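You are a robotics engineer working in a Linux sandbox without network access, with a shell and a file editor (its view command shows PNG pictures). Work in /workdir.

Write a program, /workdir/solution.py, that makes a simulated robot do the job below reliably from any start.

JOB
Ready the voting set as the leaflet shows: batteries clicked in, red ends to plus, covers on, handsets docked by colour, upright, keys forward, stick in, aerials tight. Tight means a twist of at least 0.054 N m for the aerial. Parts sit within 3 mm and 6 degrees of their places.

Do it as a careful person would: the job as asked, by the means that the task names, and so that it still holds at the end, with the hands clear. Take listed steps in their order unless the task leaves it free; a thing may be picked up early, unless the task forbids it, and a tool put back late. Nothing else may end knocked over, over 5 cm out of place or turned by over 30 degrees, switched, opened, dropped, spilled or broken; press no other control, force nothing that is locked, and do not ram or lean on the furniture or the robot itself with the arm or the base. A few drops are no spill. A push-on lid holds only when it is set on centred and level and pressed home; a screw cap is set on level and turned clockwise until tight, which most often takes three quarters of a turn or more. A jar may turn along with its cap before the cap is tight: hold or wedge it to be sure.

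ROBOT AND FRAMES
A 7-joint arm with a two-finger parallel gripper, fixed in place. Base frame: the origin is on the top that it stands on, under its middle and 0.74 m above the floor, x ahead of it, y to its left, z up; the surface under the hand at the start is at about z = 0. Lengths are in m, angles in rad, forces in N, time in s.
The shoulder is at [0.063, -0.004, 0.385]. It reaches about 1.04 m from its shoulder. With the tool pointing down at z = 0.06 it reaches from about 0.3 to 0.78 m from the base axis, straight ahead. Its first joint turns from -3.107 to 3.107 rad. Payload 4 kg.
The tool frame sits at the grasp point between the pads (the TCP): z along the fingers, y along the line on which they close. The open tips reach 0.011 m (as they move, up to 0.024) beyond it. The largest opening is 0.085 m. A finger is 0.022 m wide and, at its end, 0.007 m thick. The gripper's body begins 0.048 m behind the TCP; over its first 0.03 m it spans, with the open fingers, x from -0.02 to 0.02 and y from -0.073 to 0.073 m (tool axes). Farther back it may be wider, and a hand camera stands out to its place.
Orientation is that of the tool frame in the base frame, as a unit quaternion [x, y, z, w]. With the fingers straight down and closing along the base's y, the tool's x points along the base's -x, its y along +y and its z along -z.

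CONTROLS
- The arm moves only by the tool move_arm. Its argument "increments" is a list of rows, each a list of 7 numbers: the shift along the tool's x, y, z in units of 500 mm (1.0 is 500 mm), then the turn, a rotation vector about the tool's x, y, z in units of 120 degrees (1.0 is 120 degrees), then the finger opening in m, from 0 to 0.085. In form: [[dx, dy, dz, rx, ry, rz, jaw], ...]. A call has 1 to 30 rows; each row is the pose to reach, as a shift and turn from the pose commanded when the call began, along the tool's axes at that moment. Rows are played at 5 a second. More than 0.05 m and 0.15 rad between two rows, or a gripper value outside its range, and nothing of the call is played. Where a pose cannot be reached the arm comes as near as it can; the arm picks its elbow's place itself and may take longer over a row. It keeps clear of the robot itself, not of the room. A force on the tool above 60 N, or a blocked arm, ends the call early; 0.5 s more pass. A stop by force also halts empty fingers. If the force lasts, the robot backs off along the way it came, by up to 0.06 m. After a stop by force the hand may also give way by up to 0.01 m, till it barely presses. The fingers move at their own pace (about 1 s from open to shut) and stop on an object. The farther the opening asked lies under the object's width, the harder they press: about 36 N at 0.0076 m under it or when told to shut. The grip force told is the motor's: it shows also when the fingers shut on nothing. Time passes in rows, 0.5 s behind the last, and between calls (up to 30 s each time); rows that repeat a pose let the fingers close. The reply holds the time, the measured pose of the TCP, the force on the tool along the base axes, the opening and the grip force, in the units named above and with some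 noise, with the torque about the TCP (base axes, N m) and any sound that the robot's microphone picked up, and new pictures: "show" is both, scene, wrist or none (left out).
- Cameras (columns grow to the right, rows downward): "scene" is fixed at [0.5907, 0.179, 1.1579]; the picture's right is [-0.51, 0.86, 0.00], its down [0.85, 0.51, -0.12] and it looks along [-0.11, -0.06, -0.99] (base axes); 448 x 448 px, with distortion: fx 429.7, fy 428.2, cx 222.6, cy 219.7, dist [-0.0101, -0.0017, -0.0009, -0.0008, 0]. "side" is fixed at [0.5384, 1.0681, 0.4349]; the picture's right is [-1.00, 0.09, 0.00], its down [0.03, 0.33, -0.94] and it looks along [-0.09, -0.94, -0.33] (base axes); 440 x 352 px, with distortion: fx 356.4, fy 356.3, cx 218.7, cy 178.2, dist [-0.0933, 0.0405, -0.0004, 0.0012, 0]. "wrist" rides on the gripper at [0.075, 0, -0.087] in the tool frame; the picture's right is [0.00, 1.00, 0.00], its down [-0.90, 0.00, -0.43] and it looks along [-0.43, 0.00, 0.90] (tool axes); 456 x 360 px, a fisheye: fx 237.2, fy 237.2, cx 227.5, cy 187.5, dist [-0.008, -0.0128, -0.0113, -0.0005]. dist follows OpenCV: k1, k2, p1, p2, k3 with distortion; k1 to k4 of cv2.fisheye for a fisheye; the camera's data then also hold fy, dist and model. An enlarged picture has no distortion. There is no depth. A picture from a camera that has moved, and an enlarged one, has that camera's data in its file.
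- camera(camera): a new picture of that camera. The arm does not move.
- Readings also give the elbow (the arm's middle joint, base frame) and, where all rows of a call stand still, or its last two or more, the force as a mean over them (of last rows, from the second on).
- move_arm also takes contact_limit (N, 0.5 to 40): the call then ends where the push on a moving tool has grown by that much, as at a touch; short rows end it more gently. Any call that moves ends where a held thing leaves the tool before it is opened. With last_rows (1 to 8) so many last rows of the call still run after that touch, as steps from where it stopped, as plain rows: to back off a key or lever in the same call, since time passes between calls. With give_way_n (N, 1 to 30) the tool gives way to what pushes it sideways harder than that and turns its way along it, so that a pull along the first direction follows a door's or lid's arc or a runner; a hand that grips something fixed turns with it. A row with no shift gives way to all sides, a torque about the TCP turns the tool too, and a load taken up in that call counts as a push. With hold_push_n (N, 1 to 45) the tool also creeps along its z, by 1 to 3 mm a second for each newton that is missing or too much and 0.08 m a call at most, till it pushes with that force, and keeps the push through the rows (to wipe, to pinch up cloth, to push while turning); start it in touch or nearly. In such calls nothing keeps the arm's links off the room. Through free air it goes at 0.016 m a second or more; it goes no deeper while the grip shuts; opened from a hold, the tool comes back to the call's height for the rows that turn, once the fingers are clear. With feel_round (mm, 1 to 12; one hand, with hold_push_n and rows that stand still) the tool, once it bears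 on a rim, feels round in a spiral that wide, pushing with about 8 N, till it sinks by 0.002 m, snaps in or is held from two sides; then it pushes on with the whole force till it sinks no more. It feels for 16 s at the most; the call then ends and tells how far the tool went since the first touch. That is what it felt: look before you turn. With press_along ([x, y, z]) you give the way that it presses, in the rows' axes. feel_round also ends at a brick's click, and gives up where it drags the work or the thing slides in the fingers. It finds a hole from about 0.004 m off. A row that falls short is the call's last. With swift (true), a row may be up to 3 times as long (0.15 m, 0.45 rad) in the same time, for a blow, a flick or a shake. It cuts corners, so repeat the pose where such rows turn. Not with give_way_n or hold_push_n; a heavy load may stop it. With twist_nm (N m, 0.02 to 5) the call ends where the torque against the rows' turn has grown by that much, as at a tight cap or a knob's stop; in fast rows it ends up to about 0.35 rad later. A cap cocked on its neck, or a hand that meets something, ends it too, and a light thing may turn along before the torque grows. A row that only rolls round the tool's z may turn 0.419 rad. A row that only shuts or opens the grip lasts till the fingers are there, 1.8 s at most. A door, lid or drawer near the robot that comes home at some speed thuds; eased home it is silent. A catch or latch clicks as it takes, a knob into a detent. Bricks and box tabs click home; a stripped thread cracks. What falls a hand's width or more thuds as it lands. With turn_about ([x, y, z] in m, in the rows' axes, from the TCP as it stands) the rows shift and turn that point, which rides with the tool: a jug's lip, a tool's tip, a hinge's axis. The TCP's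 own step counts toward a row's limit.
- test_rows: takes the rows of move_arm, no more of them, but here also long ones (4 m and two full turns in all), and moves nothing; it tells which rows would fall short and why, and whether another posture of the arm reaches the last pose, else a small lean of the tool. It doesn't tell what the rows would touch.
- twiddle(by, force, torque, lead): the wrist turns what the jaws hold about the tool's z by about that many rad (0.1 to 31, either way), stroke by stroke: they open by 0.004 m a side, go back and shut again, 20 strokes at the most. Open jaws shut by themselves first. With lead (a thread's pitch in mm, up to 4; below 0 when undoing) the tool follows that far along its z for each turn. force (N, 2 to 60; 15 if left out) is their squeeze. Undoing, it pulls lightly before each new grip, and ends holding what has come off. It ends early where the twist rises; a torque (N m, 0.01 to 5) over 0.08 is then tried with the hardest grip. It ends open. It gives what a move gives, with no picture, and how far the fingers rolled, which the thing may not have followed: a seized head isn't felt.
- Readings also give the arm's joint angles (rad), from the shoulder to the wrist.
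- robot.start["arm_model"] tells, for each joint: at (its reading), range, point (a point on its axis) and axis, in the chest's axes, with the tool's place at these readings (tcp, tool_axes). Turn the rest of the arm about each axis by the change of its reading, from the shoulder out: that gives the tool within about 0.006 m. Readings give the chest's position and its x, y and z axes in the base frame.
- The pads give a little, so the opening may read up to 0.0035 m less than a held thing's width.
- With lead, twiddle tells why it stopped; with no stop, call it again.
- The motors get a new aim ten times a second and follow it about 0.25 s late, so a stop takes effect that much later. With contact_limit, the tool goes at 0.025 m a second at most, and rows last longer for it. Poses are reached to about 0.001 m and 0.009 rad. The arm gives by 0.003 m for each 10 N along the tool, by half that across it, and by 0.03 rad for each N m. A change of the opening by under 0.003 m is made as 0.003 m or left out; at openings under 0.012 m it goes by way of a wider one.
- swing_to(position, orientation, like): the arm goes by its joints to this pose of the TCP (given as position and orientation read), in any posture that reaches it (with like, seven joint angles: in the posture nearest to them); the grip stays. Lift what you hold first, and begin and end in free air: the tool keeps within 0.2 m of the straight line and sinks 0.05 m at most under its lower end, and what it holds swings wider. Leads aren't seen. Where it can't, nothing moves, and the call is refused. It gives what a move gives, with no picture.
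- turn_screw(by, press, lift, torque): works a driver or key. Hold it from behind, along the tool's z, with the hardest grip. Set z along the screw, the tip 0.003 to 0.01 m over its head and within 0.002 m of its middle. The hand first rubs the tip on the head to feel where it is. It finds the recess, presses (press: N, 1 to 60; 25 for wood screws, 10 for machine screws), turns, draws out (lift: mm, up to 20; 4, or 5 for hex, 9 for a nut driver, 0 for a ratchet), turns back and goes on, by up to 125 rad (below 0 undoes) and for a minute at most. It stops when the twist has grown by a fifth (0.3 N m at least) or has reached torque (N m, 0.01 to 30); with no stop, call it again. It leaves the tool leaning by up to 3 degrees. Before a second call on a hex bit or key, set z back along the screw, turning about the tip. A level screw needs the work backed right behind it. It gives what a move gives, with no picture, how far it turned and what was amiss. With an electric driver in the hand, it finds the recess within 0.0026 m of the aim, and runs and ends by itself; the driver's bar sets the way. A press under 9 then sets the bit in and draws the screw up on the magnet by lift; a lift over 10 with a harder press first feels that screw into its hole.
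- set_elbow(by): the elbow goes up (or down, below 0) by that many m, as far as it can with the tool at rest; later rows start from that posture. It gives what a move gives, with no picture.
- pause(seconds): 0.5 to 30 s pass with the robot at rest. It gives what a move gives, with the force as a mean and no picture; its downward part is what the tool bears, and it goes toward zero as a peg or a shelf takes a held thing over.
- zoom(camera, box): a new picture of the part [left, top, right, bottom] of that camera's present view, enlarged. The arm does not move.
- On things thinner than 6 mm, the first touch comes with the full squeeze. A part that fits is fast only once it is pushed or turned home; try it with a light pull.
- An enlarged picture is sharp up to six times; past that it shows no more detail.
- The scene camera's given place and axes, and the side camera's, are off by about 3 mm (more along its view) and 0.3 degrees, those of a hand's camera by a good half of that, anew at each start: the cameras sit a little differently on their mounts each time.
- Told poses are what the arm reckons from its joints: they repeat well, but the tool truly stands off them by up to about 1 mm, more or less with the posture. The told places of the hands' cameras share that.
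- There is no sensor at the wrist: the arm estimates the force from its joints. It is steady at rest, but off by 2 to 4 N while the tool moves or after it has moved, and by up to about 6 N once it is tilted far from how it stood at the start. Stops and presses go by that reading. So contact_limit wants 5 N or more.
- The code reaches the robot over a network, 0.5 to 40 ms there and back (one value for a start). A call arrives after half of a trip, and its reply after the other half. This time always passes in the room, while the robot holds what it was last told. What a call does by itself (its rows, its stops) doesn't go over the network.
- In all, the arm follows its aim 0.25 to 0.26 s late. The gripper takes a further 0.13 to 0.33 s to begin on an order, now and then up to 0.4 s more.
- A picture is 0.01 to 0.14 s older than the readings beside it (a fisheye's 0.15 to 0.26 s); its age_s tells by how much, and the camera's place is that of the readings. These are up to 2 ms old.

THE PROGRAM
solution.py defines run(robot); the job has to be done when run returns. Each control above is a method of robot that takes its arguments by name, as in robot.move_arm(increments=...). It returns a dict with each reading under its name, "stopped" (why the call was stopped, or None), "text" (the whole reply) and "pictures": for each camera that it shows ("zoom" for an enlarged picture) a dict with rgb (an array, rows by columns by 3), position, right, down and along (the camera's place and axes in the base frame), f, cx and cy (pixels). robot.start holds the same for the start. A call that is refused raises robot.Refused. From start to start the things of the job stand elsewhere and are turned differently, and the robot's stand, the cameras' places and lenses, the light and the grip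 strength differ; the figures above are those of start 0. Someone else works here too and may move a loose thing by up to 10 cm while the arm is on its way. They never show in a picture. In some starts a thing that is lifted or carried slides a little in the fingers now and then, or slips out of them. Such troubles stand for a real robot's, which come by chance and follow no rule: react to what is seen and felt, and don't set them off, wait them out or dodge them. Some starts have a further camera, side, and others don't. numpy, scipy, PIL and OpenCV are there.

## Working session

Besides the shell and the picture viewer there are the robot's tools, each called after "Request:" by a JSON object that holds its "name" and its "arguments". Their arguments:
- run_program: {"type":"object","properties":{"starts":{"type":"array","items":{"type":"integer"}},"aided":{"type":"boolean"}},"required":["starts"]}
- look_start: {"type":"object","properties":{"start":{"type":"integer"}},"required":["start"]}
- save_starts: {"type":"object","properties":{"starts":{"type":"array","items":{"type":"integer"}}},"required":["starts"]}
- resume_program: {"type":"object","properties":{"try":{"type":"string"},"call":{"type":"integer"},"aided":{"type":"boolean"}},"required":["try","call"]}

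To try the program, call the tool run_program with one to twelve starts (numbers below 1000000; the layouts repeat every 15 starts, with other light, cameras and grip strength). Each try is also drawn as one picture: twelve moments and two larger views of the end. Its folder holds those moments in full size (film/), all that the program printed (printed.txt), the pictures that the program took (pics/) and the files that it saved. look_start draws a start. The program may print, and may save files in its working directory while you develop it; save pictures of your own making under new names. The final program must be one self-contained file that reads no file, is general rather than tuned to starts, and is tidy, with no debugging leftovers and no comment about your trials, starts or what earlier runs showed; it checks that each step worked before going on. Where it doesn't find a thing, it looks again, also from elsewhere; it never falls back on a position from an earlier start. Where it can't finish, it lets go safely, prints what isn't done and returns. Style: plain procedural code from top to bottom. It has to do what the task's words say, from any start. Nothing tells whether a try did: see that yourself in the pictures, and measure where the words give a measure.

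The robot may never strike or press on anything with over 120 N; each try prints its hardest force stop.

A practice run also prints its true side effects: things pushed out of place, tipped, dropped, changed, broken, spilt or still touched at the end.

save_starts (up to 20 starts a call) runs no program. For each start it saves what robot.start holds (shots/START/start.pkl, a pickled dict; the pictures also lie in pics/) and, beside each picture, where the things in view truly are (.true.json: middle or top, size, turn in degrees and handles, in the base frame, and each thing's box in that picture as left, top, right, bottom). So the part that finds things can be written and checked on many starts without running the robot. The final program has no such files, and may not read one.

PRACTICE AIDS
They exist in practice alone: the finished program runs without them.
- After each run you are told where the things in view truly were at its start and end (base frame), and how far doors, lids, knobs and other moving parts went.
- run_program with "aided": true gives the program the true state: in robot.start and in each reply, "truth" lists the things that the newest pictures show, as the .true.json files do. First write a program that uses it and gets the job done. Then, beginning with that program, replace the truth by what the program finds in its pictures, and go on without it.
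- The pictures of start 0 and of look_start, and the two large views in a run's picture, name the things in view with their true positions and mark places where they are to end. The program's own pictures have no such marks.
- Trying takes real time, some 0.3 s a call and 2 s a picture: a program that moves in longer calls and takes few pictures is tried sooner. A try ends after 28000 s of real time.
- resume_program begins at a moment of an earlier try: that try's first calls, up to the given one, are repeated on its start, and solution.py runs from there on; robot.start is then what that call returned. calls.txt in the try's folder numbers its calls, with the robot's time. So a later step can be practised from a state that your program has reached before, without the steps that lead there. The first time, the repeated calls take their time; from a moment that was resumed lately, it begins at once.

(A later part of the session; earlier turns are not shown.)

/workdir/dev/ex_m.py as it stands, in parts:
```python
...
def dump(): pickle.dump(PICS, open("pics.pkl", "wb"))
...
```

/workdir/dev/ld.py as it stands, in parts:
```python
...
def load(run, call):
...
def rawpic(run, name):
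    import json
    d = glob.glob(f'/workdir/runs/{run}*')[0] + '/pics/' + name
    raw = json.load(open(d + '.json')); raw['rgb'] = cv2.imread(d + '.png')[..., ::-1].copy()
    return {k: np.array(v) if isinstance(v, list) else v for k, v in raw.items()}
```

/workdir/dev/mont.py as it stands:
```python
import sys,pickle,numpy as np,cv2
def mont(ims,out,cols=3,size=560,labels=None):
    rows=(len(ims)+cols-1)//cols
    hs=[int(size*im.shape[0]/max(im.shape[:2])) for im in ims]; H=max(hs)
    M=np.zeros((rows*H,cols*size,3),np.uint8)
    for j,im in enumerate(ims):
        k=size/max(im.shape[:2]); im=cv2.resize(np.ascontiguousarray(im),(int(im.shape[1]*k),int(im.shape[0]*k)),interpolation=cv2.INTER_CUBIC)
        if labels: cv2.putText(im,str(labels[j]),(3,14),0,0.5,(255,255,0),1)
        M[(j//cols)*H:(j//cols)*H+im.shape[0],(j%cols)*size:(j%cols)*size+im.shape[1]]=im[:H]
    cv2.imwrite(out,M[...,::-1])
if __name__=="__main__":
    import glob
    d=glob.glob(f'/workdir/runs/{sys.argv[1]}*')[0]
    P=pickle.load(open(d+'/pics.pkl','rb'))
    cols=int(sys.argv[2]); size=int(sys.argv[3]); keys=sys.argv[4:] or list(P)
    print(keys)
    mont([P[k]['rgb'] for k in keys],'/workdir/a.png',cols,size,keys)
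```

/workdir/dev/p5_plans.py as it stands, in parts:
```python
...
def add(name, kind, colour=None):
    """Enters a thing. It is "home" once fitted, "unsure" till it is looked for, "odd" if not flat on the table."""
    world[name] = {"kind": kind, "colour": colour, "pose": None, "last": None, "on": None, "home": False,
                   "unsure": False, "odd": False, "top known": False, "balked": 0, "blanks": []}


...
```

```bash
cd /workdir/dev; cat p7_handling.py
```

```text
# ---------------------------------------------------------------- handling

RISE = 0.06


def is_at(goal):
    length, angle = gap(bot["tool"], goal)
    return length < 0.025 and angle < 0.3


def take(name, planner):
    """Picks a thing up as the planner says, after a look from just above it; returns the plan, if there is one."""
    for looks in range(5):
        plan = planner()
        if plan is None:
            return None
        if looks and is_at(plan["hover"]):
            break
        set_jaw(min(bot["jaw"], plan["opening"]))
        travel(plan["hover"], plan["q"])
        set_jaw(plan["opening"])
        look_around()
        if not world[name]["odd"]:
            locate(name)
    else:
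        trouble(f"the {name} does not stay where it was seen")
    set_jaw(plan["opening"])
    glide(plan["hover"])
    bot["misses"].append(plan["tool"])
    if not approach(plan["tool"] @ shift(z=0 if world[name]["odd"] else -0.002)):
        lost(name, "could not be reached: the hand met something")
    if bot["stopped"]:
        nudge(0.001 * Z)
    else:
        settle(plan["tool"], 0.015 * Z)
    held = inverse(bot["tool"]) @ world[name]["pose"]
    set_jaw(plan["width"] - 0.009)
    play([LEVEL])
    if abs(bot["width"] - plan["width"]) > 0.0035:
        set_jaw(plan["opening"])
        glide(plan["hover"])
        lost(name, "was not between the fingers")
    bot["misses"].pop()
    held[1, 3] = 0
    bot.update({"holds": name, "held": held, "held width": bot["width"]})
    world[name].update(odd=False, home=False)
    start = bot["tool"]
    for v in plan["way"]:
        glide(moved(start, v), stride=0.015)
    return plan


def present_grasp():
    return dict(held=bot["held"], width=bot["held width"], q=bot["joints"], cost=0)


def line_up(goals, target=None):
    """Carries what is held over the handiest of its goals, measures it and the target there; returns that goal."""
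    name = bot["holds"]
    skip = family(name) + (family(target) if target in names("handset") else [])
    for looks in range(5):
        plan = best_pair([present_grasp()], goals(), obstacles(skip), RISE)
        if plan is None:
            trouble(f"the {name} cannot be brought to its place in this grip")
        hover = moved(plan["goal"] @ inverse(bot["held"]), RISE * Z)
        if looks and is_at(hover):
            return plan["goal"]
        travel(hover, plan["goal_q"])
        world[name]["unsure"] = not regard()
        look_around()
        if target:
            locate(target, plan["goal"][:3, 3])
    trouble(f"the place for the {name} does not stay where it was seen")


def press(level, force, step=0.001):
    """Pushes the tool down to a height, a force or a click, yielding sideways; returns the height reached."""
    start, base, snaps, sent = bot["tool"], bot["force"], bot["snaps"], np.zeros(3)
    for _ in range(40):
        load = bot["force"] - base
        if bot["tool"][2, 3] < level + 0.0005 or load[2] >= force:
            break
        clicked = bot["snaps"] > snaps
        down = min(step, max(0.001, bot["tool"][2, 3] - level))
        v = np.r_[np.round(load[:2] / 4) * MM, -down]
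        sent += v
        if nudge(v) or clicked:
            break
    reached = bot["tool"][2, 3]
    strained = bot["tool"][:3, 3] - start[:3, 3] - sent
    if strained[2] > 0.003:
        nudge(0.8 * strained, stride=0.01)
    return reached


def foot():
    """The middle of the held thing's underside, in the tool frame."""
    name = bot["holds"]
    return apply(inverse(bot["tool"]), (*world[name]["pose"][:2, 3], extent(name)[0]))


def lower_to(goal, above):
    """Brings the held thing exactly over a pose; returns the tool's height for that pose."""
    tool = goal @ inverse(bot["held"])
    if bot["tool"][2, 3] > tool[2, 3] + above + 0.01:
        glide(moved(tool, (bot["tool"][2, 3] - tool[2, 3]) * Z))
        if not approach(moved(tool, (above + 0.002) * Z)):
            trouble(f"the {bot['holds']} met something on its way down")
    settle(moved(tool, above * Z), foot())
    return tool[2, 3]


def feel_in(goal, depth, width=0.0, force=3.5):
    """Lowers the held thing into an opening, feeling round that wide if it lands on the rim; tells whether it is in."""
    level = lower_to(goal, depth + 0.002)
    if press(level, force) > level + 0.45 * depth and width:
        play([LEVEL] * 5, hold_push_n=4, feel_round=width, press_along=(-bot["tool"][2, :3]).tolist())
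        press(level, force - 2)
    if bot["tool"][2, 3] < level + 0.45 * depth:
        return True
    nudge(0.03 * Z, stride=0.01)
    return False


def enter(goals, depth, force=3.5):
    """Sets the held thing into its opening in the dock, measuring afresh while it does not go in; returns its pose."""
    for wider in (0, 1.5, 3):
        goal = line_up(goals, "dock")
        lower_to(goal, 0.02)
        locate("dock", goal[:3, 3])
        goal = min(goals(), key=lambda option: gap(option[0], goal)[1])[0]
        if feel_in(goal, depth, 3 + wider, force):
            return goal
    trouble(f"the {bot['holds']} does not go in")


def tuck_in(goal, ahead):
    """Lowers the held thing into a recess front end first, slides it against the end wall and levels it.

    The light handset is pushed along a little by that; returns how far.
    """
    length, _, thickness = HALF[world[bot["holds"]]["kind"]]
    edge = goal[:3, 3] + length * ahead - thickness * Z
    tilted = shift(*edge) @ turn(np.cross(Z, ahead), 7 * DEG) @ shift(*-edge) @ goal
    if not feel_in(moved(tilted, -0.0025 * ahead), 0.0035):
        trouble(f"the {bot['holds']} does not go in")
    glide(moved(tilted, 0.002 * ahead) @ inverse(bot["held"]), stride=0.001)
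    glide(moved(goal, 0.0045 * ahead) @ inverse(bot["held"]), stride=0.001)
    return shift(*(world[bot["holds"]]["pose"] - goal)[:2, 3] - 0.0007 * ahead[:2])


def let_go(play_room=0.008):
    name, bot["holds"] = bot["holds"], None
    set_jaw(bot["width"] + 2 * play_room)
    return name


def set_down(goal):
    """Sets what is held down on the table and lifts the hand clear."""
    name = bot["holds"]

    def if_free():
        free = room(goal, thing_balls(world[name]["kind"]), obstacles(family(name)))[0]
        return [(goal, 0)] if free > 0.008 else []

    line_up(if_free)
    tool = goal @ inverse(bot["held"])
    glide(moved(tool, (bot["tool"][2, 3] - tool[2, 3]) * Z))
    if not glide(moved(tool, 0.005 * Z), stride=0.005, contact_limit=8):
        settle(moved(tool, 0.003 * Z), foot())
        press(tool[2, 3] - 0.016, 3)
    astray = abs(bot["tool"][2, 3] - tool[2, 3]) > 0.004
    let_go()
    put(name, pose(goal[:3, :3], (*world[name]["pose"][:2, 3], goal[2, 3])))
    back_off()
    if astray:
        bot["bumps"].append((goal, HALF[world[name]["kind"]]))
    if astray or world[name]["unsure"]:
        lost(name, "did not come to rest as planned")


def drag_out(name):
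    """Draws a thing that cannot be gripped into the open, with the closed finger tips pressed on it."""
    T, boxes = world[name]["pose"], obstacles(family(name))
    top, balls = (*T[:2, 3], extent(name)[1]), thing_balls(world[name]["kind"])
    ways = [0.045 * turn(Z, a * DEG)[:3, 0] for a in range(0, 360, 30)]
    stops = np.array([[moved(T, v * k) for k in (0.25, 0.5, 1)] for v in ways])
    free = np.minimum(room(stops, balls, boxes).reshape(-1, 3), 0.04) @ (4, 2, 1)
    ends = stops[:, -1, :2, 3]
    free += np.minimum(inland(ends), 0.03) - 0.1 * np.abs(np.linalg.norm(ends, axis=1) - 0.5)
    v = ways[free.argmax()]
    tools = [hand_down(top, a * DEG, pitch * DEG) @ shift(z=-tip_reach(0))
             for pitch in (0, 25, -25, 45) for a in range(0, 360, 30)]
    paths = [[moved(tool, RISE * Z), moved(tool, 0.003 * Z), moved(tool, v)] for tool in tools]
    q, cost = passable(paths, hand_balls(0), boxes)
    k = np.argmin(cost + np.repeat((0, 0.5, 0.5, 1), 12))
    if cost[k] < np.inf:
        set_jaw(0)
        travel(paths[k][0], q[k])
        if approach(paths[k][1]):
            press(tools[k][2, 3] - 0.016, 6, 0.002)
            nudge(v, stride=0.005, contact_limit=20)
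            nudge(RISE * Z, stride=0.015)


def move_aside(name, rests=None, depth=2, next_grip=None):
    """Takes a thing to a free and handy place: in several steps if it has to be tipped, after moving what blocks it."""
    T, kind = world[name]["pose"], world[name]["kind"]
    rests = rests or [attitude(T)]

    def planner(without=()):
        options = open_grasps(name, grasps(name), obstacles(family(name) + list(without)))
        return plan_aside(name, options, rests, next_grip)

    plan = take(name, planner)
    if plan:
        set_down(plan["goal"])
        return
    grips = [inverse(grasp["tool"]) @ T for grasp in sorted(grasps(name), key=lambda grasp: grasp["cost"])]
    grips = [held for held in grips if can_rest(kind, held, rests)]
    if depth and grips and not any(np.allclose(how[2], attitude(T)[2]) for how in rests):
        move_aside(name, next_grip=grips[0])
        move_aside(name, rests, depth=0)
        return
    halfway = [how for how in RESTS[kind] if abs(how[2] @ rests[0][2]) + abs(how[2] @ attitude(T)[2]) < 0.5]
    if depth > 1 and halfway and not grips:
        move_aside(name, halfway, depth=1)
        move_aside(name, rests, depth=1)
        return
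    loose = [other for other, thing in world.items() if thing["kind"] in RESTS and other != name
             and thing["pose"] is not None and gap(thing["pose"], T)[0] < 0.16
             and (not thing["home"] or thing["kind"] == "handset" and world[name]["balked"] > 2)]
    loose.sort(key=lambda other: gap(world[other]["pose"], T)[0])
    for group in [[other] for other in loose] + [loose[:k] for k in range(2, len(loose) + 1)]:
        if depth and planner([member for other in group for member in family(other)]):
            for other in group:
                move_aside(other, depth=0)
            move_aside(name, rests, 0, next_grip)
            return
    world[name]["balked"] += 1
    if world[name]["balked"] > 1:
        drag_out(name)
    if world[name]["balked"] % 3 == 0:
        world[name]["blanks"].append(T)
    lost(name, "lies where the hand cannot get at it")


def take_for(name, suits, goals, handset):
    """Picks a thing up in a grip that suits one of its goals; tells whether there is such a grip."""
    def planner():
        options = open_grasps(name, [grasp for grasp in grasps(name) if suits(grasp)], obstacles(family(name)))
        return best_pair(options, goals(), obstacles(family(name) + family(handset)), RISE)

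    return take(name, planner) is not None


def fetch(name, how, suits, goals, handset=None):
    """Picks a thing up for one of its goals; sets it down handily first, and then its handset, if no grip suits."""
    if not take_for(name, suits, goals, handset):
        move_aside(name, [how])
        if not take_for(name, suits, goals, handset):
            if handset:
                move_aside(handset, [LEVEL])
            trouble(f"the {name} cannot be brought to its place")


def press_home(point, travel_left):
    """Presses on a point with the closed finger tips, until a click or as hard as a fit can need."""
    tool = hand_down(point + tip_reach(0) * Z, yaw_of(bot["tool"]))
    glide(moved(bot["tool"], max(0, tool[2, 3] + 0.012 - bot["tool"][2, 3]) * Z))
    set_jaw(0)
    glide(moved(tool, 0.008 * Z))
    settle(moved(tool, 0.003 * Z), tip_reach(0) * Z)
    press(tool[2, 3] - travel_left - 0.004, 47, 0.003)
    nudge((tool[2, 3] + 0.045 - bot["tool"][2, 3]) * Z)


def back_off():
    """Draws the hand up, or back along the fingers, whichever way is clearer."""
    balls, boxes = load_balls(), obstacles(family(bot["holds"]))
    if min(room(bot["tool"], balls, boxes)[0], height(bot["tool"], balls)[0]) < 0.02:
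        ways = [0.06 * Z, -0.06 * bot["tool"][:3, 2]]
        free = [room([moved(bot["tool"], v * k) for k in (0.3, 0.6, 1)], balls, boxes) for v in ways]
        nudge(ways[np.argmax(np.sum(free, 1))], stride=0.012)


def free_hand():
    """Sets down whatever the hand still holds."""
    back_off()
    if bot["holds"]:
        name = bot["holds"]
        plan = plan_aside(name, [present_grasp()], RESTS[world[name]["kind"]])
        if plan is None:
            trouble(f"there is no place to set the {name} down")
        set_down(plan["goal"])
```

```bash
cd /workdir/dev; cat p8_job.py; cat tail_dev.py; cat ld.py
```

```text
# ---------------------------------------------------------------- the job

def straight(grasp):
    return grasp["pitch"] == 0 and grasp["offset"] == 0


def need(*wanted):
    for name in wanted:
        if world[name]["pose"] is None:
            trouble(f"the {name} has not been found")


def cells(handset, sides=(-1, 1)):
    """The poses of a handset's empty cells; the red end points to the plus mark, at the top."""
    filled = [world[name]["seat"][1, 3] for name in family(handset) if world[name]["kind"] == "battery"]
    return [(world[handset]["pose"] @ shift(0.003, side * 0.009, 0), 0) for side in sides
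            if not any(side * y > 0 for y in filled)]


def over(handset):
    """The handiest pose of the hand above a handset's bay, its posture and its cost."""
    paths = [[world[handset]["pose"] @ hand_down((0.003, 0, z), a) for z in (0.085, 0.025)] for a in (0, np.pi)]
    q, cost = passable(paths, hand_balls(0.066), obstacles(family(handset)))
    k = np.argmin(cost + 0.05 * np.abs(q - bot["joints"]).max(1))
    return paths[k][0], q[k], cost[k]


def look_into(handset):
    hover, q, cost = over(handset)
    if cost == np.inf:
        trouble(f"the hand cannot get over the {handset}")
    set_jaw(min(bot["jaw"], 0.066))
    travel(hover, q)
    look_around()
    locate(handset)


def lay_ready(handset):
    """Sees that a handset lies on its keys where batteries and cover can be set in from above."""
    need(handset)
    if world[handset]["pose"][2, 2] < 0.9 or over(handset)[2] > 0.8:
        move_aside(handset, [LEVEL])
    if not world[handset]["top known"]:
        look_into(handset)


def click_battery(name, handset, cell):
    """Presses home a battery that lies loose in a cell."""
    snaps = bot["snaps"]
    put(name, moved(cell, 0.004 * Z))
    press_home(cell[:3, 3] + 0.0114 * Z, 0.004)
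    if bot["snaps"] == snaps:
        world[name]["balked"] += 1
        lost(name, "did not click in")
    put(name, cell, handset)
    world[name].update(home=True, odd=False)


def fit_battery(handset, count):
    """Clicks a battery into a handset, unless it holds that many already."""
    if 2 - len(cells(handset)) >= count:
        return
    lay_ready(handset)
    loose = [name for name in names("battery") if not world[name]["home"] and world[name]["pose"] is not None]
    if not loose:
        trouble("no further battery has been found")
    loose.sort(key=lambda name: gap(world[name]["pose"], world[handset]["pose"])[0])

    def goals():
        return [(moved(cell, 0.008 * Z), cost) for cell, cost in cells(handset)]

    def suits(grasp):
        return straight(grasp) and grasp["width"] < 0.02

    if not any(take_for(name, suits, goals, handset) for name in loose):
        name = next((name for name in loose if open_grasps(name, grasps(name), obstacles([name]))), loose[0])
        fetch(name, LEVEL, suits, goals, handset)
    goal = line_up(goals, handset)
    if not world[handset]["top known"]:
        trouble(f"the plus marks in the {handset} do not show")
    pushed = tuck_in(goal, -goal[:3, 0])
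    press(bot["tool"][2, 3] - 0.003, 2)
    put(handset, pushed @ world[handset]["pose"])
    click_battery(let_go(0.003), handset, moved(pushed @ goal, -0.008 * Z))


def fit_cover(colour):
    """Sets a cover on the handset of its colour and presses it home."""
    name, handset = f"{colour} cover", f"{colour} handset"
    if world[name]["home"]:
        return
    lay_ready(handset)
    need(name)

    def goals():
        return [(world[handset]["pose"] @ flat(0.003, 0, 0.0135, a), 0) for a in (0, np.pi)]

    def suits(grasp):
        return straight(grasp) and grasp["width"] < 0.06

    fetch(name, LEVEL, suits, goals, handset)
    goal = line_up(goals, handset)
    snaps = bot["snaps"]
    pushed = tuck_in(goal, goal[:3, 0] * np.sign(goal[:3, 0] @ bot["tool"][:3, 0]))
    press(bot["tool"][2, 3] - 0.007, 4)
    put(handset, pushed @ world[handset]["pose"])
    let_go()
    press_home(apply(pushed, goal[:3, 3]), 0.002)
    if bot["snaps"] == snaps:
        lost(name, "did not click on")
    put(name, moved(pushed @ goal, -0.0072 * Z), handset)
    world[name]["home"] = True


def draw_dock_near():
    """Slides the dock a little, by the wall of its middle slot, if a stud is too far for the upright hand."""
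    def reach(dock):
        return np.linalg.norm(apply(dock, STUDS)[:, :2] - bot["points"][1, :2], axis=1).max()

    need("dock", *names("handset"))
    if reach(world["dock"]["pose"]) < 0.716 or len(family("dock")) > 1:
        return
    steps = np.arange(-36, 37, 4) * MM
    moves = grid(steps, steps, np.arange(-12, 13, 4) * DEG)
    moves = sorted(moves, key=lambda move: np.linalg.norm(move * (1, 1, 0.12)))
    moves = [flat(x, y, 0, a) for x, y, a in moves if np.hypot(x, y) < 0.037]
    grips = [hand_down((0, -0.0442, 0.008 + tip_reach(0.0316)), a) for a in (0, np.pi)]
    dock = world["dock"]["pose"]
    moves = [move for move in moves if reach(dock @ move) < 0.71]
    boxes = obstacles(["dock"])
    move = next((move for move in moves if room(dock @ move, thing_balls("dock"), boxes)[0] > 0.006), None)
    if move is None:
        move_aside(min(names("handset"), key=lambda name: gap(world[name]["pose"], dock)[0]), [UPRIGHT])
        trouble("there was no room to draw the dock nearer")
    paths = [[dock @ shift(z=0.07) @ grip, dock @ grip, dock @ move @ grip] for grip in grips]
    q, cost = passable(paths, hand_balls(0.044), boxes)
    if cost.min() == np.inf:
        trouble("the hand cannot get at the dock")
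    grip = grips[cost.argmin()]
    set_jaw(0.044)
    travel(paths[cost.argmin()][0], q[cost.argmin()])
    look_around()
    locate("dock", dock[:3, 3])
    dock = world["dock"]["pose"]
    glide(dock @ shift(z=0.05) @ grip)
    if not approach(dock @ grip):
        trouble("the hand met something at the dock")
    set_jaw(0.028)
    glide(dock @ move @ grip, stride=0.003, contact_limit=20)
    put("dock", levelled(pose(bot["tool"][:3, :3], (*bot["tool"][:2, 3], (dock @ grip)[2, 3])) @ inverse(grip)))
    set_jaw(0.044)
    nudge(0.07 * Z, stride=0.015)
    locate("dock", dock[:3, 3])


def slot(colour):
    """The pose of a docked handset: upright, with its keys toward the stripe."""
    return world["dock"]["pose"] @ flat(bot["slots"][colour], -0.0161, 0.0605, -90 * DEG) @ UPRIGHT


def dock_handset(colour):
    """Stands a handset in the slot of its colour."""
    name = f"{colour} handset"
    if world[name]["home"]:
        return
    need(name, "dock")
    if not world[name]["top known"]:
        lay_ready(name)

    def goals():
        return [(moved(slot(colour), 0.018 * Z), 0)]

    def suits(grasp):
        return straight(grasp) and grasp["width"] > 0.04

    fetch(name, UPRIGHT, suits, goals)
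    if not world[name]["top known"]:
        trouble(f"the top of the {name} cannot be told from its foot")
    enter(goals, 0.006)
    level = (slot(colour) @ inverse(bot["held"]))[2, 3]
    if press(level - 0.004, 10, 0.002) > level + 0.009:
        nudge(0.03 * Z, stride=0.005)
        trouble(f"the {name} sticks in its slot")
    let_go(0.005)
    put(name, slot(colour), "dock")
    world[name]["home"] = True
    nudge(0.055 * Z, stride=0.015)


def plug_stick():
    """Pushes the receiver stick into its port till it clicks."""
    name = "stick"
    if world[name]["home"]:
        return
    need(name, "dock")

    def goals():
        return [(world["dock"]["pose"] @ flat(0.04, 0.04, 0.0415, a), 0) for a in (0, np.pi)]

    def suits(grasp):
        return 0.015 < grasp["width"] < 0.02

    fetch(name, LEVEL, suits, goals)
    snaps = bot["snaps"]
    goal = enter(goals, 0.0035, 11)
    press(bot["tool"][2, 3] - 0.008, 20, 0.002)
    let_go(0.005)
    put(name, goal, "dock")
    if bot["snaps"] == snaps:
        press_home(goal[:3, 3] + 0.0225 * Z, 0.005)
    else:
        nudge(0.05 * Z, stride=0.015)
    if bot["snaps"] == snaps:
        lost(name, "did not click in")
    put(name, moved(goal, -0.0058 * Z), "dock")
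    world[name]["home"] = True


def twiddle(by, torque):
    """Turns the aerial between the fingers; returns how far they rolled and why they stopped."""
    reply = note(bot["robot"].twiddle(by=by, force=25, torque=torque, lead=float(np.sign(by))))
    bot["jaw"] = bot["width"]
    return abs(float(reply["text"].split("fingers rolled:")[1].split()[0])), reply["stopped"] or ""


def screw_aerial(stud):
    """Screws an aerial onto a stud until the twist rises twice running."""
    if any(world[name]["home"] and world[name]["seat"][:2, 3] @ stud[:2] > 0 for name in names("aerial")):
        return
    need("dock")
    loose = [name for name in names("aerial") if not world[name]["home"] and world[name]["pose"] is not None]
    if not loose:
        trouble("no further aerial has been found")
    name = min(loose, key=lambda name: np.linalg.norm(world[name]["pose"][:2, 3]))

    def goals():
        return [(world["dock"]["pose"] @ flat(*stud + 0.0515 * Z, a * DEG), 0) for a in range(0, 360, 45)]

    fetch(name, LEVEL, straight, goals)
    regard()
    goal = enter(goals, 0.003)
    level = (goal @ inverse(bot["held"]))[2, 3]
    if press(level - 0.006, 3) < level - 0.0045:
        nudge(0.03 * Z, stride=0.01)
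        trouble(f"the {name} misses its stud")
    bot["holds"] = None
    turned, stops, why = 0.0, 0, ""
    while stops < 2 and turned < 40 and "nothing" not in why:
        rolled, why = twiddle(15, 0.1 if stops else 0.08)
        turned += rolled + 0.2
        stops = 0 if "twist" not in why else 1 + stops * (rolled < 0.5)
    if stops < 2 or turned < 15:
        if "nothing" not in why:
            twiddle(-min(turned + 3, 31), 0.3)
        set_jaw(0.002)
        bot["holds"] = name
        nudge(0.03 * Z, stride=0.005, contact_limit=10)
        trouble(f"the {name} does not screw on")
    set_jaw(0.024)
    put(name, moved(goal, -0.0045 * Z), "dock")
    world[name]["home"] = True
    nudge(0.055 * Z, stride=0.015)


def put_right():
    """Clicks in or leaves what has fallen into its place, and sets down on the table what else lies awry."""
    for name in sorted((name for name in world if world[name]["odd"] and world[name]["pose"] is not None),
                       key=lambda name: -extent(name)[1]):
        thing = world[name]
        for handset in names("handset") if thing["kind"] == "battery" and thing["balked"] < 2 else ():
            for k, (cell, _) in enumerate(cells(handset) if world[handset]["pose"] is not None else ()):
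                off = inverse(cell) @ thing["pose"]
                if np.linalg.norm(off[:3, 3] - 0.004 * Z) < 0.005 and off[0, 0] > 0.98 and thing["odd"]:
                    look_into(handset)
                    click_battery(name, handset, cells(handset)[k][0])
        if model_of(name) == "handset" and thing["top known"] and world["dock"]["pose"] is not None:
            if np.all(np.less(gap(thing["pose"], slot(thing["colour"])), (0.004, 0.15))):
                put(name, slot(thing["colour"]), "dock")
                thing.update(home=True, odd=False)
        if thing["odd"]:
            move_aside(name)


def get_ready():
    if not bot["calibrated"]:
        need("dock", "leaflet")
        calibrate()
        align_scene()
        bot["calibrated"] = True


def work():
    """Goes through the steps; after trouble it frees the hand, looks again and takes up what is not done."""
    steps = [("finding the things", get_ready)]
    steps += [(f"batteries in the {colour} handset", fit_battery, f"{colour} handset", count)
              for colour in COLOURS for count in (1, 2)]
    steps += [(f"the {colour} cover", fit_cover, colour) for colour in COLOURS]
    steps += [("bringing the dock within reach", draw_dock_near)]
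    steps += [(f"docking the {colour} handset", dock_handset, colour) for colour in COLOURS]
    steps += [("the stick", plug_stick), ("the left aerial", screw_aerial, STUDS[0]),
              ("the right aerial", screw_aerial, STUDS[1])]
    left, setbacks = steps, []
    while left and setbacks.count(len(left)) < 12:
        try:
            free_hand()
            survey()
            put_right()
            for k, (_, step, *arguments) in enumerate(steps):
                left = steps[k:] if len(steps) - k < len(left) else left
                step(*arguments)
            left = []
        except (RuntimeError, bot["robot"].Refused) as why:
            print(f"{left[0][0]}: {why}")
            setbacks.append(len(left))
    return [step[0] for step in left]


def finish():
    """Leaves the hand empty and clear of the things."""
    try:
        free_hand()
        park(bot["table"])
    except (RuntimeError, bot["robot"].Refused) as why:
        print(f"clearing the hand: {why}")
        if bot["holds"]:
            nudge(-bot["tool"][2, 3] * Z, stride=0.005, contact_limit=6)
            let_go()
            back_off()


def run(robot):
    world.clear()
    bot.clear()
    bot.update({"robot": robot, "holds": None, "snaps": 0, "misses": [], "bumps": [], "jaw": 0.085,
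                "gain": np.ones(3), "mount error": LEVEL, "scene error": np.zeros(3), "calibrated": False})
    note(robot.start)
    read_arm_model(robot.start)
    add("leaflet", "leaflet", "print")
    add("dock", "dock", "dark")
    for kind, colour in itertools.product(("handset", "cover"), COLOURS):
        add(f"{colour} {kind}", kind, colour)
    for number in range(1, 7):
        add(f"battery {number}", "battery", "yellow")
    for name in ("rack", "holder", "stick", "aerial 1", "aerial 2"):
        add(name, name.split()[0], PAINT[name.split()[0]])
    first = from_above([scene_picture(robot.start["pictures"]["scene"])])
    bot["table"] = spots_on(first, cv2.erode(first["table"], disc(50)), 0.02)
    nudge(max(0.45 - bot["tool"][2, 3], 0) * Z)
    left = work()
    finish()
    print("Not done: " + "; ".join(dict.fromkeys(left)) if left else "The voting set is ready.")


# ================================================================ development logging
import pickle, traceback, time, functools
_log = open("log.txt", "w")
_state = {"depth": 0, "n": 0, "clock": 0, "calls": 0}


def log(*a):
    _log.write(f"{_state['clock']:7.1f} c{_state['calls']:<5d} " + " " * _state["depth"] + " ".join(str(x) for x in a) + "\n")
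    _log.flush()


def show(T):
    return "None" if T is None else "[" + " ".join(f"{v:.1f}" for v in np.r_[T[:3, 3] * 1000, rotvec(T) / DEG]) + "]"


def _brief(v):
    if isinstance(v, np.ndarray):
        return show(v) if v.shape == (4, 4) else str(np.round(v, 4).tolist()) if v.size < 8 else "arr"
        return "{" + " ".join(f"{k}={v[k]:.3f}" for k in ("pitch", "offset", "width", "opening", "cost", "total") if k in v) + "}"
    if isinstance(v, float):
        return f"{v:.4f}"
    return "fn" if callable(v) else "list" if isinstance(v, list) and v and not isinstance(v[0], str) else str(v)


def _trace(name, result=True):
    inner = globals()[name]

    def outer(*a, **k):
        log(name, *map(_brief, a))
        _state["depth"] += 1
        try:
            r = inner(*a, **k)
            if r is not None and result:
                log("->", _brief(r))
            return r
        finally:
            _state["depth"] -= 1
    globals()[name] = outer


for _n in ("survey take line_up press feel_in set_down move_aside press_home "
           "calibrate trouble let_go examine").split() + _EXTRA:
    _trace(_n)
_note = note


def note(reply, still=False):
    _state["clock"] = reply["clock"]
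    _note(reply, still)
    heard = [l for l in reply["text"].split("\n") if l.startswith(("heard", "fingers rolled"))]
    if reply["stopped"] or heard:
        log("!!", (reply["stopped"] or "")[:110], heard, "z", round(reply["position"][2] * 1000, 1), "F", reply["force"], "w", reply["width"])
    _all.write(f"{reply['clock']} c{_state['calls']} {show(bot['tool'])} F {reply['force']} M {reply['torque']} w {reply['width']} {reply['grip_force']} q {reply['joint angles']}\n")
    return reply


_all = open("all.txt", "w")
_fit = fit
_fits = []


def fit(layers, T, slack, axes=LEVEL, reaches=(12, 7, 4, 2.5, 2)):
    T2, share = _fit(layers, T, slack, axes, reaches)
    _fits.append((layers[0][0], [l[1:] for l in layers], T, T2, share))
    del _fits[:-60]
    return T2, share


def _draw_fit(what, name):
    if not _fits:
        return
    now = world[name]["pose"] if name else None
    pic, layers, T, T2, share = next((f for f in _fits if f[3] is now), max(_fits, key=lambda f: f[4]))
    _state["n"] += 1
    im = np.clip(pic["image"] * (0.6 + 0.4 * pic["seen"][..., None]), 0, 255).astype(np.uint8)
    for shape, _ in layers:
        s, n, b = outline(pic, shape, T2)
        for u in project(pic, apply(T2, s)) + n * b[:, None] if len(s) else ():
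            cv2.circle(im, tuple(int(v) for v in np.round(np.clip(u, -999, 999) * 8)), 5, (255, 0, 255), -1, cv2.LINE_AA, 3)
    cv2.imwrite(f"f{_state['n']:03d}.jpg", im[..., ::-1])
    pickle.dump(({k: v for k, v in pic.items() if k not in ("image", "hsv", "maps")}, name, _fits[0][2], bot["gain"], bot["tool"]), _pics)
    log(f"{what} f{_state['n']:03d}", name, "d", show(inverse(_fits[0][2]) @ T2), f"share {share:.2f}", "at", show(T2))


_pics = open("fits.pkl", "wb")


def _watch(fn):
    inner = globals()[fn]

    def outer(*a, **k):
        name = a[0] if a else bot["holds"]
        _fits.clear()
        try:
            return inner(*a, **k)
        finally:
            _draw_fit(fn, name)
    globals()[fn] = outer


for _n in ("regard", "locate", "calibrate"):
    _watch(_n)
_spot = spot


def spot(pic, wanted):
    r = _spot(pic, wanted)
    _state["n"] += 1
    im = np.clip(pic["image"] * (0.6 + 0.4 * pic["seen"][..., None]), 0, 255).astype(np.uint8)
    for name, thing in world.items():
        if thing["pose"] is not None and name not in r:
            for P, _ in body_of(name):
                cv2.polylines(im, [cv2.convexHull(project(pic, P).astype(np.int32))], True, (255, 0, 255), 1)
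    cv2.imwrite(f"f{_state['n']:03d}.jpg", im[100:-100, 100:, ::-1])
    log(f"overview f{_state['n']:03d}")
    return r


_look_around = look_around


def look_around():
    before = {n: t["pose"] for n, t in world.items()}
    _look_around()
    for n, T in before.items():
        if T is not None and not world[n]["on"] and (gap(T, world[n]["pose"])[0] > 0.004 or gap(T, world[n]["pose"])[1] > 0.08):
            log("moved", n, show(inverse(T) @ world[n]["pose"]))


_low_way = low_way


def low_way(goal, q):
    t0 = time.process_time()
    way = _low_way(goal, q)
    if way is None:
        log("NO LOW WAY", show(bot["tool"]), show(goal))
    else:
        P = np.array(way)[:, :3, 3]
        log("low way len %.2f top %.3f %.1fs" % (np.linalg.norm(np.diff(P, axis=0), axis=1).sum(), P[:, 2].max(), time.process_time() - t0), "q", np.round(q, 2).tolist())
    return way


_follow = follow


def follow(way):
    r = _follow(way)
    log("followed", "miss %.4f" % gap(bot["tool"], way[-1])[0], "q", np.round(bot["joints"], 2).tolist())
    return r


_top_mark = top_mark


def top_mark(pic, name, T):
    r = _top_mark(pic, name, T)
    _state["marks"] = _state.get("marks", []) + [r]
    if len(_state["marks"]) == 2:
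        log("top lead %.2f" % (_state["marks"][0] - r))
        _state["marks"] = []
    return r


_fallen_pose = fallen_pose
_falls = open("falls.pkl", "wb")


def fallen_pose(pics, name, spots):
    state = pickle.dumps(({k: v for k, v in bot.items() if k != "robot"}, world))
    t0 = time.process_time()
    T = _fallen_pose(pics, name, spots)
    _state["n"] += 1
    ims = []
    for pic in pics:
        im = np.clip(pic["image"] * (0.6 + 0.4 * pic["seen"][..., None]), 0, 255).astype(np.uint8)
        if T is not None:
            for P, _ in placed(SHAPES[world[name]["kind"]], T):
                cv2.polylines(im, [cv2.convexHull(project(pic, P).astype(np.int32))], True, (255, 0, 255), 1)
            for k, c in ((0, (255, 0, 0)), (2, (0, 255, 255))):
                a, b = project(pic, apply(T, [(0, 0, 0), np.eye(3)[k] * 0.02])).astype(int)
                cv2.line(im, tuple(map(int, a)), tuple(map(int, b)), c, 1)
            if len(pics) == 1 and "table" in pic:
                u, v = np.clip(project(pic, T[:3, 3]).astype(int), 100, 830)
                im = im[v - 100:v + 100, u - 100:u + 100]
        ims.append(cv2.resize(im, (500, 500)))
    ims and cv2.imwrite(f"f{_state['n']:03d}.jpg", np.hstack(ims)[..., ::-1])
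    truth = [t for t in _state.get("truth", []) if world[name]["kind"] in t["name"] and (world[name]["colour"] not in COLOURS or world[name]["colour"] in t["name"])]
    near = (T if T is not None else world[name]["last"])[:3, 3]
    truth = min(truth, key=lambda t: np.linalg.norm(t["centre"] - near)) if truth else None
    log(f"fallen f{_state['n']:03d}", name, show(T), "yaw %.0f tilt %.0f" % (yaw_of(T) / DEG, np.arccos(np.clip(T[2, 2], -1, 1)) / DEG) if T is not None else "",
        "truth", truth and (truth["centre"], truth["yaw"], truth["tilt"]), "%.1fs" % (time.process_time() - t0))
    pickle.dump(([{k: (v.astype(np.float16) if k in ("image", "seen") else v) for k, v in pic.items() if k not in ("hsv", "maps", "rgb", "table")} for pic in pics], name, spots.astype(np.float32), state, truth), _falls)
    _falls.flush()
    return T


class _Robot:
    def __init__(self, robot):
        self._robot, self.Refused, self.start = robot, robot.Refused, robot.start

    def __getattr__(self, name):
        def call(**k):
            if name in ("move_arm", "swing_to", "twiddle"):
                pickle.dump(({k: v for k, v in bot.items() if k != "robot"}, world), _states.setdefault("f", open("states.pkl", "wb")) if "f" not in _states else _states["f"])
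                pickle.dump(_state["calls"], _states["f"])
            _state["calls"] += 1
            try:
                reply = getattr(self._robot, name)(**k)
                if reply.get("truth"):
                    t = reply["truth"]
                    t = t if isinstance(t, list) else t.get("things", t)
                    _state["truth"] = t + [o for o in _state.get("truth", []) if o["name"] not in [n["name"] for n in t]]
                return reply
            except self.Refused as e:
                log("REFUSED", name, str(e)[:200])
                raise
        return call


_states = {}
_run = run


def run(robot):
    try:
        if robot.start["clock"] == 0:
            pickle.dump(robot.start, open("start.pkl", "wb"))
            _run(_Robot(robot))
        else:
            _resume(_Robot(robot))
    except Exception:
        log(traceback.format_exc())
        print("CRASH", traceback.format_exc()[-300:])
    log("end")
    _all.close()
    _pics.close()
    _falls.close()


def _restore(robot, folder, call, skip_survey=True):
    import glob, os
    folder = glob.glob("/workdir/runs/" + folder + "*")[0]
    f = open(folder + "/states.pkl", "rb")
    while True:
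        try:
            s, c = pickle.load(f), pickle.load(f)
        except Exception:
            break
        if c > call:
            break
        state = s
    bot.update(state[0]); world.update(state[1])
    bot["robot"] = robot
    bot.update({"calibrated": True}); bot.setdefault("misses", []); bot.setdefault("bumps", [])
    global survey
    if skip_survey and not bot['holds'] and not any(t.get('unsure') for t in world.values()):
        real = survey

        def survey():
            global survey
            survey = real
    for t in world.values():
        t.setdefault("trusted", t["last"]), t.setdefault("odd", False), t.setdefault("unsure", False), t.setdefault("top known", False), t.setdefault("balked", 0), t.setdefault("blanks", [])
    _state["calls"] = call
    now = robot.start
    path = folder + "/start.pkl"
    robot.start = pickle.load(open(path if os.path.exists(path) else "/workdir/shots/%s/start.pkl" % folder.split("start")[-1], "rb"))
    pickle.dump(robot.start, open("start.pkl", "wb"))
    if "position" in now:
        note(now)


def _auto(robot, skip_survey=True):
    import glob
    now = robot.start
    for path in sorted(glob.glob("/workdir/runs/*/all.txt")):
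        for line in open(path):
            w = line.replace("[", " ").split()
            if len(w) > 4 and abs(float(w[0]) - now["clock"]) < 0.06 and np.abs(np.array(w[2:5], float) / 1000 - now["position"]).max() < 0.001:
                _restore(robot, path.split("/")[-2], int(w[1][1:]), skip_survey)
                log("RESUMED", path, w[1])
                return
    raise Exception("no such moment")


def _resume(robot):
    _auto(robot)
    left = work()
    finish()
    print("Not done:", left)
import pickle, sys, numpy as np
sys.path.insert(0, '/workdir/dev')
import final as F
def load(run, call):
    import glob; f = open(glob.glob(f'/workdir/runs/{run}*')[0] + '/states.pkl', 'rb'); best = None
    while True:
        try:
            s = pickle.load(f); c = pickle.load(f)
        except Exception: break
        if c > call: break
        best = s, c
    (b, w), c = best
    F.bot.clear(); F.bot.update(b); F.world.clear(); F.world.update(w)
    return c
def show(T):
    return "None" if T is None else "[" + " ".join(f"{v:.1f}" for v in np.r_[T[:3, 3] * 1000, F.rotvec(T) / F.DEG]) + "]"
import glob, cv2, os
def fits(run):
    f = open(glob.glob(f'/workdir/runs/{run}*')[0] + '/fits.pkl', 'rb'); out = []
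    while True:
        try: out.append(pickle.load(f))
        except Exception: return out
def repic(rec, width=None):
    raw, name, T, gain, tool = rec
    pic = F.prepared(raw, gain); pic['pose'] = raw['pose']
    if width is None: pic['seen'] = raw['seen']
    else: F.hide(pic, F.placed(F.fingers(width), tool), 4)
    return pic
def overlay(pic, layers, T, gamma=1):
    im = np.clip(255 * (pic["image"] / 255) ** gamma * (0.6 + 0.4 * pic["seen"][..., None]), 0, 255).astype(np.uint8)
    for shape, _ in layers:
        s, n, b = F.outline(pic, shape, T)
        for u in F.project(pic, F.apply(T, s)) + n * b[:, None] if len(s) else ():
            cv2.circle(im, tuple(int(v) for v in np.round(np.clip(u, -999, 999) * 8)), 5, (255, 0, 255), -1, cv2.LINE_AA, 3)
    return im
from mont import mont
def view(ims, cols=3, size=420, labels=None):
    if os.path.exists('a.png'): os.remove('a.png')
    mont(ims, 'a.png', cols, size, labels)

def falls(run):
    f = open(glob.glob(f'/workdir/runs/{run}*')[0] + '/falls.pkl', 'rb')
    while True:
        try: pics, name, spots, state, truth = pickle.load(f)
        except Exception: return
        for pic in pics:
            pic['image'] = pic['image'].astype(np.float32); pic['seen'] = pic['seen'].astype(np.float32)
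            pic['hsv'] = cv2.cvtColor(pic['image'] + 3, cv2.COLOR_RGB2HSV); pic['maps'] = {}
        b, w = pickle.loads(state)
        F.bot.clear(); F.bot.update(b); F.world.clear(); F.world.update(w)
        yield pics, name, spots.astype(float), truth
def err(name, T, truth):
    if T is None: return 'None'
    k = F.world[name]['kind']
    dy = (F.yaw_of(T) / F.DEG - truth['yaw'] + 90) % 180 - 90
    tilt = np.arccos(np.clip(T[2, 2], -1, 1)) / F.DEG if k != 'battery' else np.arcsin(abs(T[2, 0])) / F.DEG
    return '(%5.1f %5.1f %5.1f y%4.0f t%4.0f)' % (*(T[:3, 3] - truth['centre']) * 1000, dy, tilt)
def rawpic(run, name):
    import json
    d = glob.glob(f'/workdir/runs/{run}*')[0] + '/pics/' + name
    raw = json.load(open(d + '.json')); raw['rgb'] = cv2.imread(d + '.png')[..., ::-1].copy()
    return {k: np.array(v) if isinstance(v, list) else v for k, v in raw.items()}
```

```bash
cd /workdir/dev; ls ../shots; ls ../shots/0 ../shots/0/pics; python3 -c "
import json
t=json.load(open('../shots/0/pics/000_scene.true.json'))
print(type(t)); 
for x in (t if isinstance(t,list) else t['things']): print(x)
" | cut -c1-260 | head -30; ls ../runs | tail -30; ls ../runs/043_start49* | head -20; ls ../runs/043_start49*/pics | head -20
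```

```text
0
1
10
1004
11
12
13
14
15
16
17
19
2
20
2005
3
30
35
4
5
50
6
7
8
9
../shots/0:
pics
start.pkl

../shots/0/pics:
000_scene.json
000_scene.png
000_scene.true.json
000_side.json
000_side.png
000_side.true.json
000_wrist.json
000_wrist.png
000_wrist.true.json
<class 'dict'>
{'name': 'voting dock', 'centre': [0.385, -0.044, 0.027], 'size': [0.27, 0.12, 0.053], 'yaw': -134.0, 'tilt': 0, 'foot_top_z': [0.0, 0.053], 'box': [154, 111, 223, 220]}
{'name': 'blue voting handset', 'centre': [0.234, 0.08, 0.012], 'size': [0.124, 0.05, 0.023], 'yaw': 129.0, 'tilt': 0, 'foot_top_z': [0.0, 0.023], 'box': [233, 131, 280, 156]}
{'name': 'green voting handset', 'centre': [0.123, -0.135, 0.012], 'size': [0.124, 0.05, 0.023], 'yaw': -114.0, 'tilt': 0, 'foot_top_z': [0.0, 0.023], 'box': [191, 49, 230, 96]}
{'name': 'orange voting handset', 'centre': [0.316, 0.168, 0.012], 'size': [0.124, 0.05, 0.023], 'yaw': 9.0, 'tilt': 0, 'foot_top_z': [0.0, 0.023], 'box': [252, 160, 287, 209]}
{'name': 'battery', 'centre': [0.668, 0.247, 0.007], 'size': [0.05, 0.014, 0.014], 'yaw': -132.0, 'tilt': 0, 'foot_top_z': [0.0, 0.014], 'box': [223, 303, 233, 322]}
{'name': 'battery', 'centre': [0.626, 0.201, 0.007], 'size': [0.05, 0.014, 0.014], 'yaw': 114.0, 'tilt': 0, 'foot_top_z': [0.0, 0.014], 'box': [211, 286, 230, 294]}
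{'name': 'blue battery cover', 'centre': [0.815, 0.184, 0.006], 'size': [0.066, 0.05, 0.011], 'yaw': -168.0, 'tilt': 0, 'foot_top_z': [0.0, 0.011], 'box': [164, 333, 191, 365]}
{'name': 'battery', 'centre': [0.557, 0.448, 0.007], 'size': [0.05, 0.014, 0.014], 'yaw': -89.0, 'tilt': 0, 'foot_top_z': [0.0, 0.014], 'box': [306, 308, 324, 323]}
{'name': 'battery', 'centre': [0.425, 0.395, 0.007], 'size': [0.05, 0.014, 0.014], 'yaw': 67.0, 'tilt': 0, 'foot_top_z': [0.0, 0.014], 'box': [314, 253, 329, 270]}
{'name': 'green battery cover', 'centre': [0.536, 0.131, 0.006], 'size': [0.066, 0.05, 0.011], 'yaw': -140.0, 'tilt': 0, 'foot_top_z': [0.0, 0.011], 'box': [204, 233, 227, 260]}
{'name': 'battery', 'centre': [0.53, -0.037, 0.007], 'size': [0.05, 0.014, 0.014], 'yaw': -110.0, 'tilt': 0, 'foot_top_z': [0.0, 0.014], 'box': [156, 205, 171, 221]}
{'name': 'battery', 'centre': [0.391, 0.286, 0.007], 'size': [0.05, 0.014, 0.014], 'yaw': 140.0, 'tilt': 0, 'foot_top_z': [0.0, 0.014], 'box': [283, 225, 302, 235]}
{'name': 'orange battery cover', 'centre': [0.612, 0.069, 0.006], 'size': [0.066, 0.05, 0.011], 'yaw': -119.0, 'tilt': 0, 'foot_top_z': [0.0, 0.011], 'box': [167, 244, 195, 275]}
{'name': 'aerial', 'centre': [0.231, -0.161, 0.05], 'size': [0.014, 0.014, 0.091], 'yaw': -127.0, 'tilt': 0, 'foot_top_z': [0.004, 0.095], 'box': [178, 85, 185, 101]}
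{'name': 'aerial', 'centre': [0.171, -0.241, 0.05], 'size': [0.014, 0.014, 0.091], 'yaw': -127.0, 'tilt': 0, 'foot_top_z': [0.004, 0.095], 'box': [164, 52, 172, 69]}
{'name': 'receiver stick', 'centre': [0.201, -0.201, 0.035], 'size': [0.019, 0.01, 0.046], 'yaw': -127.0, 'tilt': 0, 'foot_top_z': [0.012, 0.058], 'box': [172, 73, 178, 85]}
033_start7
034_start4
035_start11
035_start12
035_start13
035_start14
035_start4
036_start11
037_start11
038_start11
039_start13
039_start6
039_start8
039_start9
040_start8
041_start13
042_start32
042_start33
042_start36
042_start38
042_start39
042_start43
043_start45
043_start46
043_start47
043_start48
043_start49
043_start52
043_start55
043_start57
all.txt
calls.txt
f001.jpg
f002.jpg
f003.jpg
f004.jpg
f005.jpg
f006.jpg
f007.jpg
f008.jpg
f009.jpg
f010.jpg
f011.jpg
f012.jpg
f013.jpg
f014.jpg
f015.jpg
f016.jpg
f017.jpg
f018.jpg
000_scene.json
000_scene.png
000_side.json
000_side.png
000_wrist.json
000_wrist.png
005_zoom.json
005_zoom.png
006_zoom.json
006_zoom.png
007_zoom.json
007_zoom.png
008_zoom.json
008_zoom.png
013_wrist.json
013_wrist.png
014_zoom.json
014_zoom.png
018_wrist.json
018_wrist.png
```

```bash
cd /workdir/dev; cat t_lv.py | head -40; cat mm.py; cat lg.sh sm.sh; du -sh ../runs; df -h /workdir | tail -1
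```

```text
from ld import *
import json
for n in list(range(15)) + [16, 17, 19, 20, 30, 35, 50, 1004, 2005]:
    st = pickle.load(open(f'../shots/{n}/start.pkl', 'rb'))
    L = pickle.load(open('layouts.pkl', 'rb'))[n % 15]
    F.bot.clear(); F.read_arm_model(st); F.bot.update({'joints': np.array(st['joint angles']), 'width': 0.085, 'scene error': np.zeros(3)})
    pic = F.from_above([F.scene_picture(st['pictures']['scene'])])
    v = pic['hsv'][..., 2]
    def lv(shape, er=0):
        m = F.draw(pic, shape) > 0
        m &= pic['seen'] > 0
        return np.percentile(v[m], [10, 50]).round() if m.sum() > 10 else None
    print(n, 'dock', lv(F.placed([F.patch(0, 25, 200, 40, 22)], L['dock'])), 'aerials', [lv(F.placed(F.SHAPES['aerial'], L[a])) for a in ('aerial 1', 'aerial 2')])
import sys, cv2, os, glob, numpy as np
items = [a.split(':') for a in sys.argv[1:]]
items = [(r, i) for r, ids in items for i in ids.split(',')]
ims = [cv2.imread(glob.glob(f'/workdir/runs/{r}*')[0] + f'/f{int(i):03d}.jpg') for r, i in items]
n=len(ims); cols = 1 if n==1 else 2 if n<=4 else 3 if n<=9 else 4
size = {1:900,2:560,3:420,4:330}[cols]
rows=(n+cols-1)//cols
out=np.zeros((rows*size,cols*size,3),np.uint8)
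for k,(im,(r,i)) in enumerate(zip(ims,items)):
    s=size/max(im.shape[:2]); im=cv2.resize(im,None,fx=s,fy=s,interpolation=cv2.INTER_AREA if s<1 else cv2.INTER_CUBIC)[:size,:size]
    cv2.putText(im,r[-7:]+':'+str(i),(4,18),0,0.6,(0,255,255),2)
    out[k//cols*size:k//cols*size+im.shape[0],k%cols*size:k%cols*size+im.shape[1]]=im
if os.path.exists('a.png'): os.remove('a.png')
cv2.imwrite('a.png',out)
#!/bin/bash
# lg.sh RUN [from_call [to_call]] : compact log
d=$(ls -d /workdir/runs/$1*|head -1)
awk -v a=${2:-0} -v b=${3:-99999} '{c=substr($2,2)+0} ($2 !~ /^c/) || (c>=a && c<=b)' $d/log.txt | sed -e 's/-0\.0\b/0/g' -e 's/ 0\.0\b/ 0/g' -e 's/; the commanded pose.*measured o//' -e 's/^ *//' | cut -c1-${W:-150}
#!/bin/bash
# sm.sh RUN... : summary of steps and troubles
for r in "$@"; do d=$(ls -d /workdir/runs/$r*|head -1); echo "== $d"
grep -E -e "^ *[0-9.]+ c[0-9]+ +(move_aside|trouble|REFUSED|moved|Traceback|end|shift_dock)" -e '!! [a-z]' -e "Error" $d/log.txt | sed -e 's/-0\.0\b/0/g' -e 's/ 0\.0\b/ 0/g' -e 's/; the commanded pose.*measured o//' -e 's/^ *//' -e 's/  */ /g' -e 's/stopped in row [0-9]*: //' | cut -c1-${W:-130}; done
13G	../runs
/dev/vda        252G   15G   68G  18% /
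```

```bash
cd /workdir/dev; cat > t_leaf.py <<'E'
from ld import *
import json, re
def overviews():
    for d in sorted(glob.glob('/workdir/runs/*')):
        if not os.path.exists(d + '/start.pkl') or not os.path.exists(d+'/all.txt'): continue
        zs = sorted(glob.glob(d + '/pics/*_zoom.json'))[:4]
        if len(zs) < 4: continue
        run = d.split('/')[-1]
        raws = [rawpic(run, os.path.basename(z)[:-5]) for z in zs]
        if any(r['position'][2] < 0.9 for r in raws): continue
        lines = open(d + '/all.txt').read().split('\n')
        if not lines[0].startswith('0.0'): continue
        c = int(os.path.basename(zs[0])[:3])
        q = None
        for l in lines:
            if not l: break
            if int(l.split()[1][1:]) > c: break
            q = eval(l.split(' q ')[1])
        yield run, raws, q, pickle.load(open(d + '/start.pkl', 'rb'))
if __name__ == '__main__':
    seen = set(); out = []
    for run, raws, q, st in overviews():
        n = int(run.split('start')[1])
        if n in seen: continue
        seen.add(n)
        out.append((run, raws, q, {k: st[k] for k in st if k != 'truth'}))
    print([o[0] for o in out])
    pickle.dump(out, open('ov.pkl', 'wb'))
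E
python3 t_leaf.py; ls -la ov.pkl
```

```text
['021_start2', '021_start8', '021_start9', '027_start6', '028_start0', '028_start1', '028_start3', '033_start10', '033_start4', '033_start5', '033_start7', '035_start11', '035_start12', '035_start13', '035_start14', '042_start32', '042_start33', '042_start36', '042_start38', '042_start39', '042_start43', '043_start45', '043_start46', '043_start47', '043_start48', '043_start49', '043_start52', '043_start55', '043_start57']
-rw-r--r-- 1 agent agent 115203993 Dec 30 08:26 ov.pkl
```

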